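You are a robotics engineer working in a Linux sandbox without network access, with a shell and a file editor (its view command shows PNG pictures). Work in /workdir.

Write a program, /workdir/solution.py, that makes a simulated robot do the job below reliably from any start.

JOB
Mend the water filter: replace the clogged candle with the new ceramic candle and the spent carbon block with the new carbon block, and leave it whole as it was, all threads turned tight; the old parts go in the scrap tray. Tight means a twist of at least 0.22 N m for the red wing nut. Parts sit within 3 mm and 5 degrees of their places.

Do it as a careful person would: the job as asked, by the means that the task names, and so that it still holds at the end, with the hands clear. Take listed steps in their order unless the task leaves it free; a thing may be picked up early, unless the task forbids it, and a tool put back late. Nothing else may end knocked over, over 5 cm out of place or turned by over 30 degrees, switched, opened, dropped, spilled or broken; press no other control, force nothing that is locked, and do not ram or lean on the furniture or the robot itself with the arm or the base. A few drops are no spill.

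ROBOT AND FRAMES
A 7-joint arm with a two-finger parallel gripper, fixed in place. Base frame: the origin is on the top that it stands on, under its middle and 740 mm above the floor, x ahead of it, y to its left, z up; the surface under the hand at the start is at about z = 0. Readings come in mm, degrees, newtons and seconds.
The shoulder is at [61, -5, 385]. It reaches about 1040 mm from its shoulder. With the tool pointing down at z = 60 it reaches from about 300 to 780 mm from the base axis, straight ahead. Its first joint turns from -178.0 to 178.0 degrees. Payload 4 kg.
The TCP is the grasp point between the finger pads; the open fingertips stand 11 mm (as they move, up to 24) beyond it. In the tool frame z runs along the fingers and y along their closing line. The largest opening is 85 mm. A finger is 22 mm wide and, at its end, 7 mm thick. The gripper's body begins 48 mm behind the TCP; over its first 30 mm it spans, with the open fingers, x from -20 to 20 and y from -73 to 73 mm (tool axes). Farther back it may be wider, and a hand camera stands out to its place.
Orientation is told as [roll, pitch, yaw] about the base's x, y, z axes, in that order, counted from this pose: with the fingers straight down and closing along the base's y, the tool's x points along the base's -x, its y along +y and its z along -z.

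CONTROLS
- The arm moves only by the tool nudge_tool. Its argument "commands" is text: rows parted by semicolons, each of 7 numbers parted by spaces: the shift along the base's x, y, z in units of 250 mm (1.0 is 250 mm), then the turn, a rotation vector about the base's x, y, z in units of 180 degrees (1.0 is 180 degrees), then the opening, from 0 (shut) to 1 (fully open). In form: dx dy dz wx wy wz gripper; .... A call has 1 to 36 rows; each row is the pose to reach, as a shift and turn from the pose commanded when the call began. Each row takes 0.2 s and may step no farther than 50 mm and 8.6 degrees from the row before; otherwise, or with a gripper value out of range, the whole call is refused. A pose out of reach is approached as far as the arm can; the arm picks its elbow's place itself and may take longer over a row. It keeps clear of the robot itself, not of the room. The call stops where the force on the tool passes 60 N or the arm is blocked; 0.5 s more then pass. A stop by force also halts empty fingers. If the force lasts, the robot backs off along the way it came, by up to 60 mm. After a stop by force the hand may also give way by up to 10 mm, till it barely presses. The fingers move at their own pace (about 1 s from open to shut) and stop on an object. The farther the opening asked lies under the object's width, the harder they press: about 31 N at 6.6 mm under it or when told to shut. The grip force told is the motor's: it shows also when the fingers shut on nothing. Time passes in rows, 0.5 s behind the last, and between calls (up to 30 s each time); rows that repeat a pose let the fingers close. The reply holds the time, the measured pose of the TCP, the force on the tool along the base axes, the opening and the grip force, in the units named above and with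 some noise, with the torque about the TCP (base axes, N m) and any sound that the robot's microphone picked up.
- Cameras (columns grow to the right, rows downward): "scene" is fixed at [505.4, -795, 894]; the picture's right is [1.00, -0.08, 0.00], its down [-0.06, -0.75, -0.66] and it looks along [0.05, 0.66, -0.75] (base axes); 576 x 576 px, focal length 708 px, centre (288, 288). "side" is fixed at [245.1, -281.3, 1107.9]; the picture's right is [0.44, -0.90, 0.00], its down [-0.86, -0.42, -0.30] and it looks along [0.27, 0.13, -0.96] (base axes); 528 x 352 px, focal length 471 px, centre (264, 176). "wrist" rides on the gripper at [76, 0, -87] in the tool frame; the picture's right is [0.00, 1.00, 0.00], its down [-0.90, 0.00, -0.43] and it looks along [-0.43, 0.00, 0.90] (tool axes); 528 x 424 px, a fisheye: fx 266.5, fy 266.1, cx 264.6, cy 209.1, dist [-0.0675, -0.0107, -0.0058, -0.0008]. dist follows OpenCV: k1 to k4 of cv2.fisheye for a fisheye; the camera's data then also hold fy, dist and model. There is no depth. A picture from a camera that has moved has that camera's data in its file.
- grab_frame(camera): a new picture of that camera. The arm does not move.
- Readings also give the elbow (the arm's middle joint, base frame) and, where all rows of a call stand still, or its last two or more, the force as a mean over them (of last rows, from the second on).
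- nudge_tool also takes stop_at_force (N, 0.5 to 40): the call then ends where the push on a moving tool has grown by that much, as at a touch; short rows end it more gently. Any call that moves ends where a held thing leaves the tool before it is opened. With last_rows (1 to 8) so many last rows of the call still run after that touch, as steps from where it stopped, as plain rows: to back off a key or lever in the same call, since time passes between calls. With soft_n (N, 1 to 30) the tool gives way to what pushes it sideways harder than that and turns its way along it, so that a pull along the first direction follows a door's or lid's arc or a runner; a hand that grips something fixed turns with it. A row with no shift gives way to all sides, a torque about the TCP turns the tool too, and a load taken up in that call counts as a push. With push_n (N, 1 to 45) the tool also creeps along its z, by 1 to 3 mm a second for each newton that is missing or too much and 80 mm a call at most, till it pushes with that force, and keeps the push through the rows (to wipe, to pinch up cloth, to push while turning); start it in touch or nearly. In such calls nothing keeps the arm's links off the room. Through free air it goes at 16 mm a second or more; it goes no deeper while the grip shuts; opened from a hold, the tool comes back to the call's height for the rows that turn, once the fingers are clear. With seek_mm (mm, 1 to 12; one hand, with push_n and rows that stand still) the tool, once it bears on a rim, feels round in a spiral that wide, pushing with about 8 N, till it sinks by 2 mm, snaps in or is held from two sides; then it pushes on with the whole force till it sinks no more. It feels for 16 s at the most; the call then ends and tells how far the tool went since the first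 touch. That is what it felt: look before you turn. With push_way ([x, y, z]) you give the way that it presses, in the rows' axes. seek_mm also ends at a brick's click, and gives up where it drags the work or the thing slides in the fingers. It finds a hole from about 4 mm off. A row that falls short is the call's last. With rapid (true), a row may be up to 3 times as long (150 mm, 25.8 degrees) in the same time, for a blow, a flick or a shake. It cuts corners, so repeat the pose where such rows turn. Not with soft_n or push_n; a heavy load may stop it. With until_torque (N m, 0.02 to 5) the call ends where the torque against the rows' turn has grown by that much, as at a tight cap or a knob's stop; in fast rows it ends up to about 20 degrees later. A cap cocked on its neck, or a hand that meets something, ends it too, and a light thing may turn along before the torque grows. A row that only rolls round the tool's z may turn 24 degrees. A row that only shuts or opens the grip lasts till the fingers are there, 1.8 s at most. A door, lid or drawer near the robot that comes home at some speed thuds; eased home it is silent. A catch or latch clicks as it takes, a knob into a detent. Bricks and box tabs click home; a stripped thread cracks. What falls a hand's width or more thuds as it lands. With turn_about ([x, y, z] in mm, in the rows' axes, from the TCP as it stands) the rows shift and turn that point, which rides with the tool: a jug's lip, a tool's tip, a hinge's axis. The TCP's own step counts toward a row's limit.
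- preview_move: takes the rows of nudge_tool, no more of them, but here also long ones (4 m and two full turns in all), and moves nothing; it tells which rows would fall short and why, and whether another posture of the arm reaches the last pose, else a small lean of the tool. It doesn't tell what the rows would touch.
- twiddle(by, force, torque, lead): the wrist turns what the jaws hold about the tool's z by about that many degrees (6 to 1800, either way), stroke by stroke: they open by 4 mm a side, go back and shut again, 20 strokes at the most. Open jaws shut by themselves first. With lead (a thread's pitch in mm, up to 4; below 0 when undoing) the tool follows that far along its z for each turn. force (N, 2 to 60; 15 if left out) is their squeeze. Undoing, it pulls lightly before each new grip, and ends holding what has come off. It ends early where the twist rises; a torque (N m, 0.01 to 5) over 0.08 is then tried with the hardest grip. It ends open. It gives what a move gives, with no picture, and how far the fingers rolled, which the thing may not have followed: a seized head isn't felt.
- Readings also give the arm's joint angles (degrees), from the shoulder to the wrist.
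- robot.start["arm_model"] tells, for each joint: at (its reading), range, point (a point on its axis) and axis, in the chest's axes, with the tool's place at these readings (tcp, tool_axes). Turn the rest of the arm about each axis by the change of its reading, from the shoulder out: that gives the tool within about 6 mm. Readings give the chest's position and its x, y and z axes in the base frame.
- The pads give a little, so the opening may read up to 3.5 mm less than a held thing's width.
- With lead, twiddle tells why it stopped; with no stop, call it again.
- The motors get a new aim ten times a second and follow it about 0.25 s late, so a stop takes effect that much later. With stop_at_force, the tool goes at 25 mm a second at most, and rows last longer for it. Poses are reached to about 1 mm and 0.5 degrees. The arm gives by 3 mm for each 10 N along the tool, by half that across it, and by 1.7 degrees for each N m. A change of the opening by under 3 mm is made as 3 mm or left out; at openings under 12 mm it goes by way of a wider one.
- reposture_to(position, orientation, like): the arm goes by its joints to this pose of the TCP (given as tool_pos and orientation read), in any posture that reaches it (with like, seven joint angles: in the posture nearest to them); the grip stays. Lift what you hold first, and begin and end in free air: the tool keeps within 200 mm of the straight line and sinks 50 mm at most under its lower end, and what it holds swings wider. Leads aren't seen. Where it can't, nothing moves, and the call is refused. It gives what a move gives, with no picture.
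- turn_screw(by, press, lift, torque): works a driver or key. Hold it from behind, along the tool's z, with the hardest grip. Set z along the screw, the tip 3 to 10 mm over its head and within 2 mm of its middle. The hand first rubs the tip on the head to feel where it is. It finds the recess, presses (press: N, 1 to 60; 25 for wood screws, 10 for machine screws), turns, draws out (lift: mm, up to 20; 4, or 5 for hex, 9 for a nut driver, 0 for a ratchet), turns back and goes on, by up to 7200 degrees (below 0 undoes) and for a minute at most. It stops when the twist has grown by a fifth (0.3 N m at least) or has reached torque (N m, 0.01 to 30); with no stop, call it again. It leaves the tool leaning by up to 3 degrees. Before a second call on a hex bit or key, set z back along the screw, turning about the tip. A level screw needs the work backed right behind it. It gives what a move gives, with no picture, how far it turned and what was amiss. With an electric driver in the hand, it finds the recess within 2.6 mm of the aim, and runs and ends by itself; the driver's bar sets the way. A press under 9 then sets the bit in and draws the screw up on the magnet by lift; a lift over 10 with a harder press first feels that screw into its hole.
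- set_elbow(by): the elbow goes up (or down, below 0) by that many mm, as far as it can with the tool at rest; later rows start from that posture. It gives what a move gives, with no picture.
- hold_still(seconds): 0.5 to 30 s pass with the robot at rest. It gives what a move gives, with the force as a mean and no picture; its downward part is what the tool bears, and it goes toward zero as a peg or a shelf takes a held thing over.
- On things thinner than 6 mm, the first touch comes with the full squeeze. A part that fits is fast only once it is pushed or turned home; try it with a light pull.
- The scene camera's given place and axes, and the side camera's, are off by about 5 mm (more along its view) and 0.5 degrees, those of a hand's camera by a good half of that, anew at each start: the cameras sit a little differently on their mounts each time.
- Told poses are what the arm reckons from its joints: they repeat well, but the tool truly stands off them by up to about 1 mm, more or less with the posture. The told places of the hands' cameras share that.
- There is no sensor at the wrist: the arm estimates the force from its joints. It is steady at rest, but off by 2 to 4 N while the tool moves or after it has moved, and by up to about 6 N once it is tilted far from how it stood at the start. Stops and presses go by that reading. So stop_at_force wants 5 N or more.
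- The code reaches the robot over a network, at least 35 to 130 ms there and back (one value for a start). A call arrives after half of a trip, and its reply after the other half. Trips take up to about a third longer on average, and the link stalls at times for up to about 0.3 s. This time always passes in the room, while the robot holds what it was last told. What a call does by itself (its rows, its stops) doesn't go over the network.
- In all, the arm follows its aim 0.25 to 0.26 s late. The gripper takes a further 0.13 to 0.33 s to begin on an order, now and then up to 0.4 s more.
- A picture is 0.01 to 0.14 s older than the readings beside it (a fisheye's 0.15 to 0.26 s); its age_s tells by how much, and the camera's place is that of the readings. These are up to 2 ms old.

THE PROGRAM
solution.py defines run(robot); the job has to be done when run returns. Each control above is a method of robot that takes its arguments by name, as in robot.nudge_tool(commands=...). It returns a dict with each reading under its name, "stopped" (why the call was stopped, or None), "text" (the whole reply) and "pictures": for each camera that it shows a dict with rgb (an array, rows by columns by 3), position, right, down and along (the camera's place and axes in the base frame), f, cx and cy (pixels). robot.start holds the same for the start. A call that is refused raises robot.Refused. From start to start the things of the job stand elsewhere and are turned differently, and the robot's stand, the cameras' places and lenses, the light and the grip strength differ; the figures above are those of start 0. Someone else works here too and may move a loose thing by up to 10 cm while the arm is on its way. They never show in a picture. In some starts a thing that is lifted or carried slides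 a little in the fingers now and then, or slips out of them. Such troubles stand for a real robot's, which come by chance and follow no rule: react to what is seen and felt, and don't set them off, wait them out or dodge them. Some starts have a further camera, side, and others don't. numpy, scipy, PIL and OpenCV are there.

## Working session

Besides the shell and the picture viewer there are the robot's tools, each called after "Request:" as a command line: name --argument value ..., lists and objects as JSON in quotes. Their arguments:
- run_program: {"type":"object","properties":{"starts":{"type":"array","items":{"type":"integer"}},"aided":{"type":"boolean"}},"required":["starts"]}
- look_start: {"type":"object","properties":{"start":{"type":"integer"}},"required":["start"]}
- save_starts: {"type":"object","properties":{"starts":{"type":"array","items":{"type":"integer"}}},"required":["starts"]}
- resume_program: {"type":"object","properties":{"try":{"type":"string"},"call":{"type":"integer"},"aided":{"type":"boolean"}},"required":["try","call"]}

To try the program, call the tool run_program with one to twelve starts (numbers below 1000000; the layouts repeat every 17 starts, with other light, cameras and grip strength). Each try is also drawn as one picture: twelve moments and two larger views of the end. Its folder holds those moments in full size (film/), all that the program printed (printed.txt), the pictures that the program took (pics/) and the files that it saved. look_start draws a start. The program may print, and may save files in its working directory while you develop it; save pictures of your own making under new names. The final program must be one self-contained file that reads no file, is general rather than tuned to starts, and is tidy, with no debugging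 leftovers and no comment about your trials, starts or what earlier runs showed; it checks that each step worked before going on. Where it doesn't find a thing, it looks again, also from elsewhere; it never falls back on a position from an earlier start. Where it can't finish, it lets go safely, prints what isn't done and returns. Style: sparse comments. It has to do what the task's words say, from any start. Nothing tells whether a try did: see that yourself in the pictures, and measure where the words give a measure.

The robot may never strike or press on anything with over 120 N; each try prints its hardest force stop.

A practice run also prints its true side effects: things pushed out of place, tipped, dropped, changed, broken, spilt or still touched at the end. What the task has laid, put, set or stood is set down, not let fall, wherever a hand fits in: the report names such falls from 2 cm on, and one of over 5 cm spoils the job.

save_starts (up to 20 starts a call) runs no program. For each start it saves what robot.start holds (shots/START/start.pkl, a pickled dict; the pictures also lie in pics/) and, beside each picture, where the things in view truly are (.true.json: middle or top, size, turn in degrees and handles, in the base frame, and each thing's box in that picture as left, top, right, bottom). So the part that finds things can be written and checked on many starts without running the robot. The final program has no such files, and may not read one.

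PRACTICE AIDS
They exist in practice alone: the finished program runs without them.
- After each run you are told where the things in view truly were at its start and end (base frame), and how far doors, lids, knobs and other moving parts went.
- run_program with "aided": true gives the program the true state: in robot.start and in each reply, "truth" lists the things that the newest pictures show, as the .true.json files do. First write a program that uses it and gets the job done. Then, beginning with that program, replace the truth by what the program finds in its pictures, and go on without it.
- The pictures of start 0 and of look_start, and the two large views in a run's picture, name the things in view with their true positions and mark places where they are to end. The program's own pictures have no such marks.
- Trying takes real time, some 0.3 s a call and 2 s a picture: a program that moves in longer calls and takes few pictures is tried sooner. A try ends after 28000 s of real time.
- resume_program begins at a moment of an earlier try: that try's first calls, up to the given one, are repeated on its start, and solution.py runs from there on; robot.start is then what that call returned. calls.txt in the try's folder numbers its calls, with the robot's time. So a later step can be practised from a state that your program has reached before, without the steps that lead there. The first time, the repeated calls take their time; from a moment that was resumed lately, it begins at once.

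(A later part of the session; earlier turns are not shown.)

View /tmp/b.png

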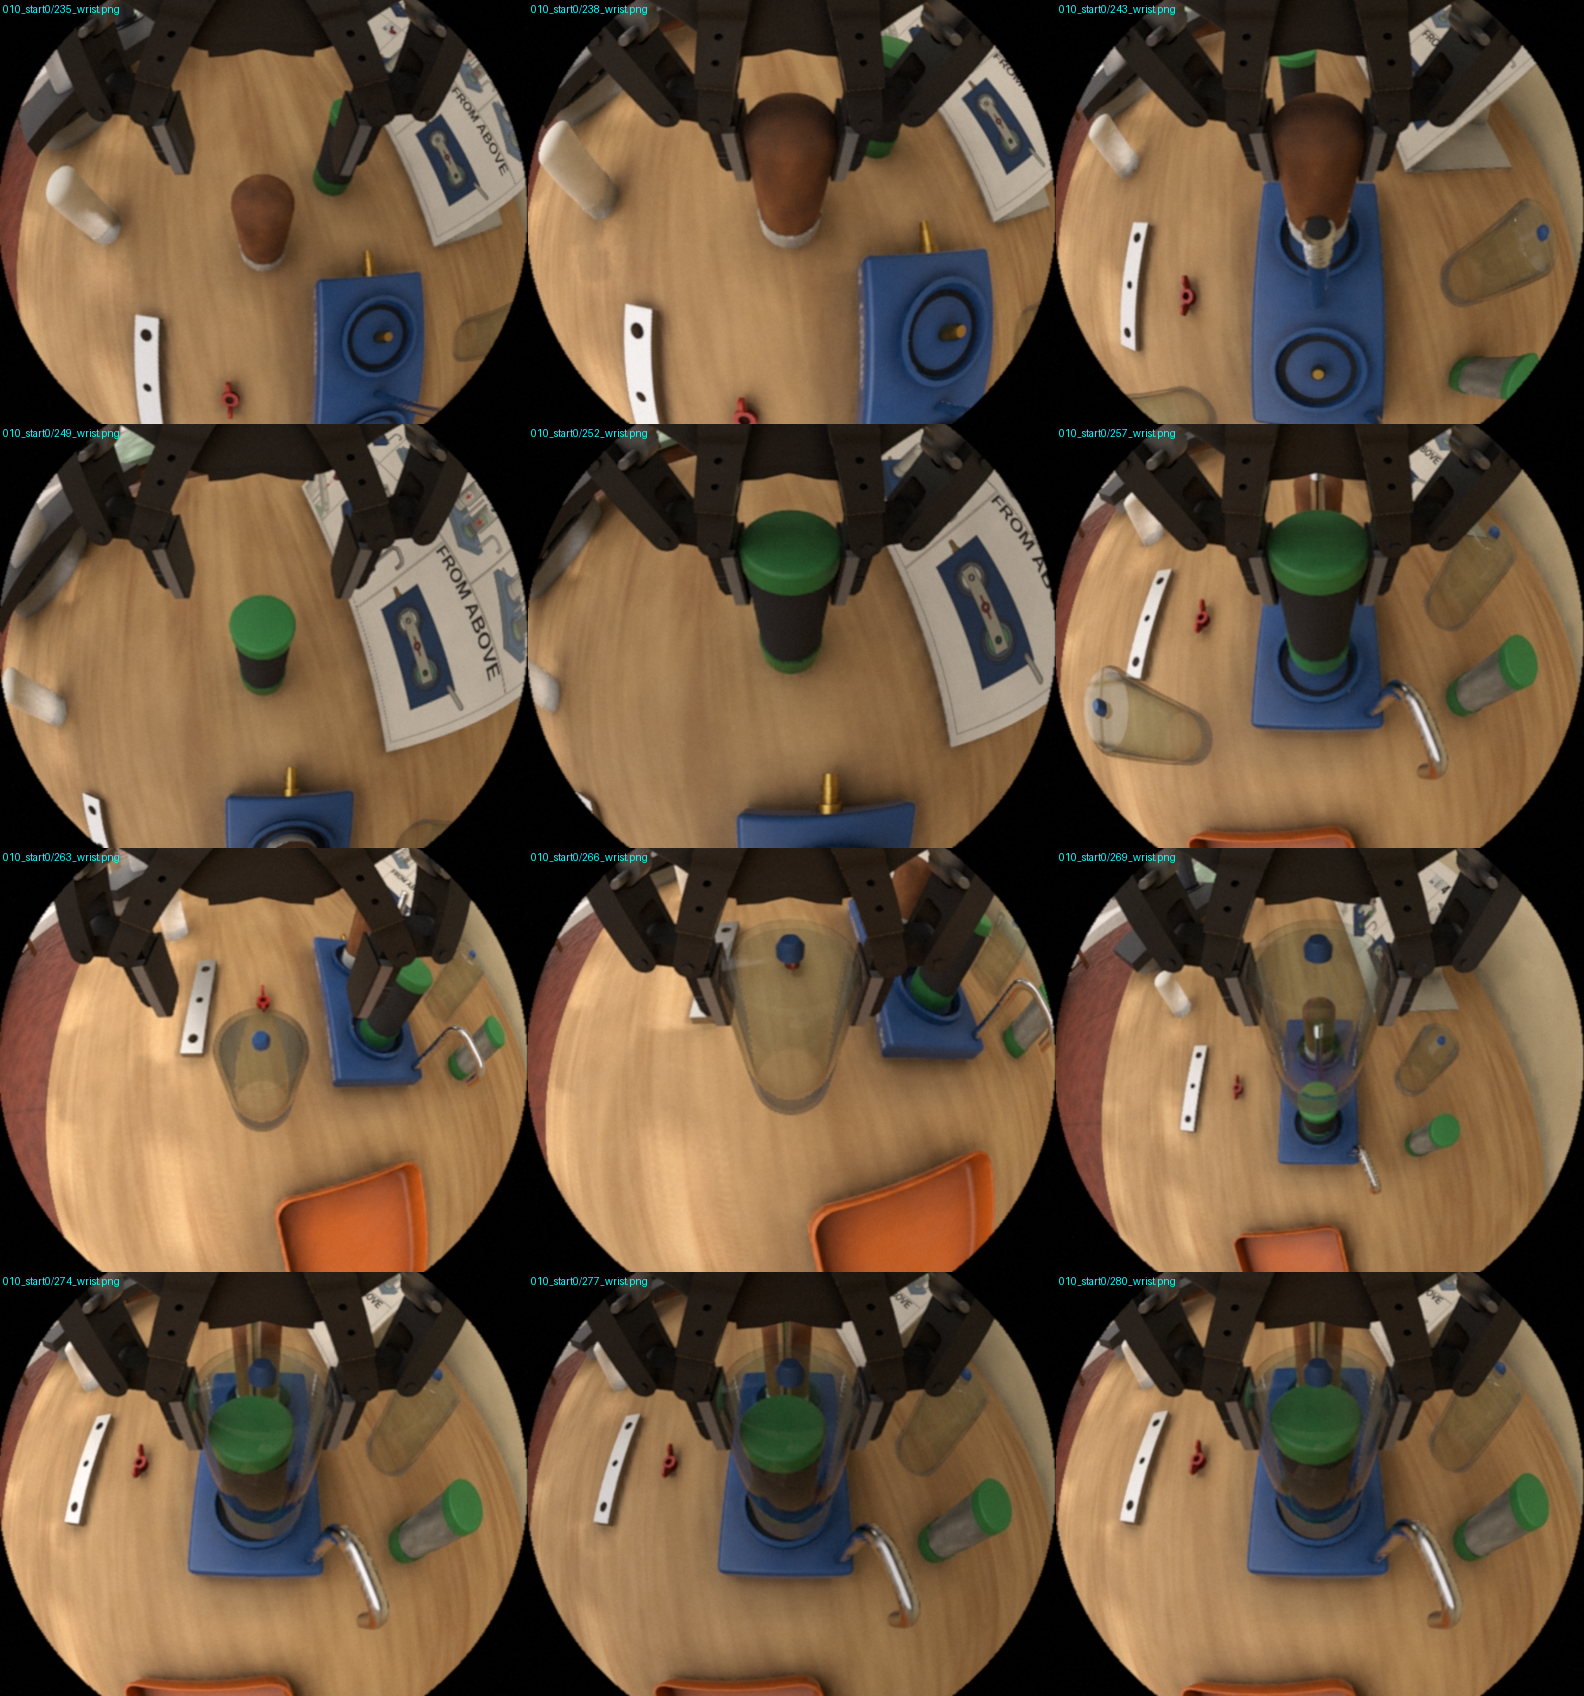

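```bash
cd /workdir; cat > src/a_geometry.py <<'E'
"""Mend the water filter: take it apart, swap candle and carbon block, and put it together again.

Lengths are in mm and angles in degrees. Poses are 4x4 matrices in the base frame. A part's frame
lies in the middle of its foot, with z along its axis.
"""
import itertools

import cv2
import numpy as np
from scipy.spatial.transform import Rotation


class Setback(Exception):
    """A step went wrong; look again and repeat it."""


class GiveUp(Exception):
    """The job cannot be finished."""


# ---------------------------------------------------------------- poses

def shift(x=0.0, y=0.0, z=0.0):
    T = np.eye(4)
    T[:3, 3] = x, y, z
    return T


def turn(axis, angle):
    c, s = np.cos(np.radians(angle)), np.sin(np.radians(angle))
    i, j = (axis + 1) % 3, (axis + 2) % 3
    T = np.eye(4)
    T[i, i], T[i, j], T[j, i], T[j, j] = c, -s, s, c
    return T


def rx(angle):
    return turn(0, angle)


def ry(angle):
    return turn(1, angle)


def rz(angle):
    return turn(2, angle)


def inv(T):
    return np.linalg.inv(T)


def apply(T, points):
    return np.asarray(points, float) @ T[:3, :3].T + T[:3, 3]


def norm(v):
    return np.linalg.norm(v, axis=-1)


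def unit(v):
    return v / np.maximum(norm(v), 1e-9)[..., None]


def wrap(angle):
    return (angle + 180.0) % 360.0 - 180.0


def bearing(v):
    return np.degrees(np.arctan2(v[1], v[0]))


def lean(T):
    return np.degrees(np.arccos(np.clip(T[2, 2], -1, 1)))


def up(T, dz):
    return shift(z=dz) @ T


def pointing(heading, tilt=0.0):
    """Tool axes with the camera toward heading and the fingers leaning that way by tilt."""
    return rz(heading) @ ry(-tilt) @ rx(180)


# ---------------------------------------------------------------- arm

SHOULDER = np.array([60.0, 0.0, 385.0])
UPPER_ARM, FOREARM, WRIST_TO_TCP = 420.8, 314.4, 309.5
JOINT_LOW = np.array([-170, -120, -1, 12, -170, -113, -168])
JOINT_HIGH = np.array([170, 120, 1, 142, 170, 113, 168])


def joints_for(T):
    """Joint angles with the elbow up, or None if the pose is out of reach."""
    w = T[:3, 3] - T[:3, 2] * WRIST_TO_TCP - SHOULDER
    cos_elbow = (w @ w - UPPER_ARM ** 2 - FOREARM ** 2) / (2 * UPPER_ARM * FOREARM)
    if abs(cos_elbow) > 1:
        return None
    elbow = np.degrees(np.arccos(cos_elbow))
    bend = bearing([UPPER_ARM + FOREARM * cos_elbow, FOREARM * np.sin(np.radians(elbow))])
    pan, lift = bearing(w), bearing([w[2], np.hypot(w[0], w[1])]) - bend
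    M = ry(-lift - elbow) @ rz(-pan) @ T
    roll, pitch = bearing(M[:2, 2]), lean(M)
    if abs(roll) > 90:
        roll, pitch = wrap(roll + 180), -pitch
    spin = bearing((ry(-pitch) @ rz(-roll) @ M)[:2, 0])
    q = np.array([pan, lift, 0.0, elbow, -roll, pitch, wrap(180 - spin)])
    return q if np.all((q >= JOINT_LOW) & (q <= JOINT_HIGH)) else None


def tool_at(q):
    return (shift(*SHOULDER) @ rz(q[0]) @ ry(q[1]) @ rz(-q[2]) @ shift(z=UPPER_ARM) @ ry(q[3]) @ rz(-q[4])
            @ shift(z=FOREARM) @ ry(q[5]) @ rz(180 - q[6]) @ shift(z=WRIST_TO_TCP))


def azimuth(p):
    return bearing(p[:2] - SHOULDER[:2])


def fingertip(gap):
    return np.interp(gap, [26, 40, 58, 70, 85], [24, 22.5, 19.5, 17.5, 11])


def hand_balls(gap):
    """The hand as balls (x, y, z, radius) in the tool frame."""
    y, tip = gap / 2, fingertip(gap)
    side = [(x, y + 4, tip - back, 4) for x in (-7, 0, 7) for back in (4, 11, 19, 27, 35)]
    side += [(x, y + out, tip - back, 10) for x in (-8, 8) for out, back in ((10, 44), (22, 52))]
    side += [(0, y / 2 + 40, tip / 2 - 62, 15), (0, 52, -78, 18), (0, 22, -69, 21), (-43, 10, -85, 18),
             (-43, 10, -112, 18), (62, 26, -145, 30)]
    middle = [(0, 0, -69, 21), (86, 0, -92, 21), (88, 0, -108, 18), (55, 0, -118, 15)]
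    middle += [(0, 0, z, 44) for z in range(-112, -330, -30)]
    return np.array(side + [(x, -y, z, r) for x, y, z, r in side] + middle, float)


# ---------------------------------------------------------------- things

def box(x0, x1, y0, y1, z0, z1, corner=0.0):
    """A solid as middle, half sizes and the radius of its upright corners."""
    return (x0 + x1) / 2, (y0 + y1) / 2, (z0 + z1) / 2, (x1 - x0) / 2, (y1 - y0) / 2, (z1 - z0) / 2, corner


def rod(radius, z0, z1, x=0.0, y=0.0):
    return box(x - radius, x + radius, y - radius, y + radius, z0, z1, radius)


def distance_to(solids, points):
    solids = np.asarray(solids)[:, None]
    q = np.abs(points - solids[..., :3]) - solids[..., 3:6]
    a, b = q[..., 0] + solids[..., 6], q[..., 1] + solids[..., 6]
    flat = np.hypot(np.maximum(a, 0), np.maximum(b, 0)) + np.minimum(np.maximum(a, b), 0) - solids[..., 6]
    inside = np.minimum(np.maximum(flat, q[..., 2]), 0)
    return (np.hypot(np.maximum(flat, 0), np.maximum(q[..., 2], 0)) + inside).min(axis=0)


PLATE_TOP, SOCKET, SPIGOT_TOP, ROD_TOP = 30.0, 57.0, 50.0, 187.0
BAR_SEAT, NUT_SEAT, THREAD_TOP, PITCH = 157.0, 169.0, 176.0, 1.25
TRAY_FLOOR = 4.0
ANY_WAY = tuple(range(0, 360, 15))


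class Thing:
    solids = ()

    def __init__(self, name, pose=None):
        self.name, self.pose = name, pose

    def distance(self, points):
        return distance_to(self.solids, apply(inv(self.pose), points))


class Stand(Thing):
    solids = (box(-108, 108, -135, 215, 85, 132), rod(115, 0, 90), rod(52, 130, 440, x=60),
              rod(40, 130, 1200, x=-60, y=165))


class Base(Thing):
    solids = (box(-105, 105, -55, 55, 0, 39), rod(4, 30, ROD_TOP), box(92, 159, 33, 68, 30, 135),
              box(-141, -105, -6, 6, 8, 22))


class Tray(Thing):
    solids = (box(-101, -95, -76, 76, 0, 36), box(95, 101, -76, 76, 0, 36),
              box(-101, 101, -76, -70, 0, 36), box(-101, 101, 70, 76, 0, 36))


class Part(Thing):
    """A thing to be moved. It is pinched at grip_height on its axis, grip_reach beyond the TCP."""
    width = height = grip_height = grip_reach = 0.0
    headings = ANY_WAY
    keeps_heading = False

    def balls(self):
        r = self.width / 2
        return np.array([(0, 0, z, r * 1.1) for z in np.linspace(r * 0.8, self.height - r * 0.8, 6)])

    def middle(self):
        return apply(self.pose, [0, 0, self.height / 2])

    def standing(self):
        return lean(self.pose) < 20


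class Candle(Part):
    width, height, grip_height = 40.0, 110.0, 84.0
    solids = (rod(20, 0, 110),)


class Block(Part):
    width, height, grip_height = 40.7, 107.0, 86.0
    solids = (rod(20.5, 0, 107),)


class Bell(Part):
    width, height, grip_height = 58.3, 135.0, 106.0
    solids = (rod(29.5, 0, 127), rod(5, 127, 135))
    keeps_heading = True


class Bar(Part):
    width, height, grip_height, grip_reach = 26.0, 12.0, 6.0, 20.0
    solids = (box(-76, 76, -13, 13, 0, 12),)
    headings = (0, 180)
    keeps_heading = True

    def balls(self):
        return np.array([(x, y, 6, 7) for x in np.linspace(-70, 70, 13) for y in (-7, 7)])


class Nut(Part):
    width, height, grip_height, grip_reach = 15.2, 18.0, 6.0, 20.0
    solids = (rod(7.6, 0, 10), box(-20.5, 20.5, -3, 3, 4, 18))
    headings = (0, 180)

    def balls(self):
        return np.array([(0, 0, 8, 8), (-14, 0, 12, 7), (14, 0, 12, 7)], float)
E
cat > src/c_hand.py <<'E'


# ---------------------------------------------------------------- moving

TOLD_AXES = np.diag([-1.0, 1.0, -1.0])


class Hand:
    """Moves the arm, and keeps track of its pose and of what it holds."""

    def __init__(self, robot, room):
        self.robot, self.room = robot, room
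        self.read(robot.start)
        self.aim = self.pose
        self.opening = min(self.gap, 85.0)
        self.held = self.grip = None

    def read(self, reply):
        self.pose = shift(*reply["tool_pos"])
        self.pose[:3, :3] = Rotation.from_euler("xyz", reply["orientation"], degrees=True).as_matrix() @ TOLD_AXES
        self.joints = np.array(reply["joint angles"], float)
        self.gap = reply["finger_gap"]
        self.twist = reply["moment"][2]
        self.stopped = reply["stopped"]

    def settle(self, target):
        """Note where a move ended; True if it got there."""
        arrived = not self.stopped and norm(self.pose[:3, 3] - target[:3, 3]) < 5
        self.aim = target if arrived else self.pose
        if self.held:
            if self.gap < self.held.width - 5:
                self.lose()
            self.held.pose = self.pose @ self.grip
        return arrived

    def lose(self):
        part, self.held = self.held, None
        part.pose = self.pose @ self.grip
        raise Slipped(part)

    def rows(self, steps, **options):
        """steps are (shift, rotation vector) from the commanded pose."""
        text = "; ".join(" ".join("%.5f" % v for v in (*np.divide(d, 250), *np.divide(w, 180), self.opening / 85))
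                         for d, w in steps)
        self.read(self.robot.nudge_tool(commands=text, **options))

    def line(self, target, step=30.0, angle=8.0, **options):
        """Go straight to a pose; True if nothing stopped the hand."""
        start = self.aim
        d = target[:3, 3] - start[:3, 3]
        w = Rotation.from_matrix(target[:3, :3] @ start[:3, :3].T).as_rotvec(degrees=True)
        n = int(np.clip(np.ceil(max(norm(d) / step, norm(w) / angle)), 1, 36))
        self.rows([(d * k / n, w * k / n) for k in range(1, n + 1)], **options)
        arrived = self.settle(target)
        if not arrived and "stop_at_force" in options and norm(d) > 0:
            self.aim = shift(*unit(d) * (unit(d) @ (self.pose[:3, 3] - target[:3, 3]))) @ target
        return arrived

    def feel(self, target, force=7.0):
        return self.line(target, step=5.0, stop_at_force=force)

    def roll(self, angle, rise=0.0, step=22.5, **options):
        """Turn about the upright through the TCP."""
        p = self.aim[:3, 3]
        target = shift(*p) @ shift(z=rise) @ rz(angle) @ shift(*-p) @ self.aim
        n = int(np.ceil(abs(angle) / step)) or 1
        self.rows([((0, 0, rise * k / n), (0, 0, angle * k / n)) for k in range(1, n + 1)], **options)
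        return self.settle(target)

    def open(self, gap):
        if abs(gap - self.opening) > 1:
            self.opening = gap
            self.rows([((0, 0, 0), (0, 0, 0))])
            if self.stopped:
                self.aim = self.pose

    def take(self, part):
        self.held, self.grip = part, inv(self.pose) @ part.pose

    def release(self, gap):
        self.held = None
        self.open(gap)

    def balls(self):
        balls = hand_balls(self.gap)
        if self.held:
            load = self.held.balls()
            balls = np.vstack([balls, np.column_stack([apply(self.grip, load[:, :3]), load[:, 3]])])
        return balls

    def swing(self, target):
        told = Rotation.from_matrix(target[:3, :3] @ TOLD_AXES).as_euler("xyz", degrees=True)
        try:
            self.read(self.robot.reposture_to(position=target[:3, 3].tolist(), orientation=told.tolist(),
                                              like=joints_for(target).tolist()))
        except self.robot.Refused as refusal:
            raise Setback("the arm refused a move: %s" % refusal)
        if not self.settle(target):
            raise Setback("the arm was stopped on its way")

    def route_cost(self, stops):
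        """Cost of swinging joint by joint through some poses: time, height and nearness to things."""
        q, error = self.joints, self.pose[:3, 3] - tool_at(self.joints)[:3, 3]
        poses, cost = [], 0.0
        for stop in stops:
            goal = joints_for(stop)
            if goal is None:
                return np.inf
            span = np.abs(goal - q).max()
            n = int(max(norm(stop[:3, 3] - tool_at(q)[:3, 3]) / 20, span / 8)) + 2
            leg = [shift(*error * (1 - t)) @ tool_at(q + (goal - q) * t) for t in np.linspace(0, 1, n)[1:]]
            line = unit(stop[:3, 3] - tool_at(q)[:3, 3])
            off = np.array([T[:3, 3] for T in leg]) - stop[:3, 3]
            if norm(np.cross(off, line)).max() > 170 or off[:, 2].min() < min(0, tool_at(q)[2, 3] - stop[2, 3]) - 40:
                return np.inf
            poses += leg
            cost += 1 + span / 20
            q, error = goal, np.zeros(3)
        clear = self.room.clearances(poses, self.balls(), skip=[self.held]).min(axis=0)
        ends = self.room.clearances([self.pose, stops[-1]], self.balls(), skip=[self.held]).min(axis=0)
        if clear.min() < min(6.0, ends.min() - 1.5):
            return np.inf
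        return cost + 0.02 * max(T[2, 3] for T in poses) + 0.02 * np.sum(np.maximum(28 - clear, 0) ** 2)

    def travel(self, target):
        """Go to a pose through free air, no higher than need be."""
        routes = [[target]]
        low = min(self.pose[2, 3], target[2, 3])
        for z in np.arange(low + 30, 560, 35):
            first, last = lifted(self.aim, z), lifted(target, z)
            half = halfway(first[0] if first else self.aim, last[0] if last else target)
            routes += [first + [target], last + [target], first + last + [target], first + half + last + [target]]
        costs = [self.route_cost(route) for route in routes]
        if min(costs) == np.inf:
            raise Setback("no free way for the arm")
        for stop in routes[int(np.argmin(costs))]:
            self.swing(stop)


class Slipped(Setback):
    def __init__(self, part):
        super().__init__("the %s slipped out" % part.name)
        self.part = part


def lifted(T, z):
    """The pose raised to z and drawn into reach, as a list of at most one pose."""
    if z < T[2, 3] + 10:
        return []
    outward = np.append(unit(T[:2, 3] - SHOULDER[:2]), 0)
    for pull in (0, 20, -20, 45, -45, 80, -80, 130, 190, 260):
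        raised = shift(*-pull * outward) @ up(T, z - T[2, 3])
        if joints_for(raised) is not None:
            return [raised]
    return []


def halfway(A, B):
    a, b = joints_for(A), joints_for(B)
    return [] if a is None or b is None else [tool_at((a + b) / 2)]
E
```

```text
(no output)
```

```bash
cd /workdir; cat > dev/chroma.py <<'E'
import sys,numpy as np,cv2
from PIL import Image
def maps(f):
    im=np.asarray(Image.open(f).convert('RGB')).astype(np.float32)
    if 'wrist' in f: im=im[::-1,::-1].copy()
    s=cv2.GaussianBlur(im,(0,0),0.8)+4
    R,G,B=s[...,0],s[...,1],s[...,2]
    a=np.log(R/G); b=np.log(G/B)
    m=(a>0.17)&(a<0.45)&(b>0.33)&(b<0.6)&(G>80)&(R<250)
    a-=np.median(a[m]); b-=np.median(b[m])
    A=np.clip(128+a*128/0.2,0,255); Bb=np.clip(128+b*128/0.35,0,255)
    out=np.hstack([im,np.repeat(A[...,None],3,2),np.repeat(Bb[...,None],3,2)])
    return out
rows=[maps(f) for f in sys.argv[1:]]
w=max(r.shape[1] for r in rows)
Image.fromarray(np.vstack([np.pad(r,((0,0),(0,w-r.shape[1]),(0,0))) for r in rows]).astype(np.uint8)).save('/tmp/a.png')
E
python3 dev/chroma.py runs/010_start0/pics/263_wrist.png runs/010_start0/pics/235_wrist.png shots/2/pics/000_wrist.png shots/8/pics/000_scene.png
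```

```text
(no output)
```

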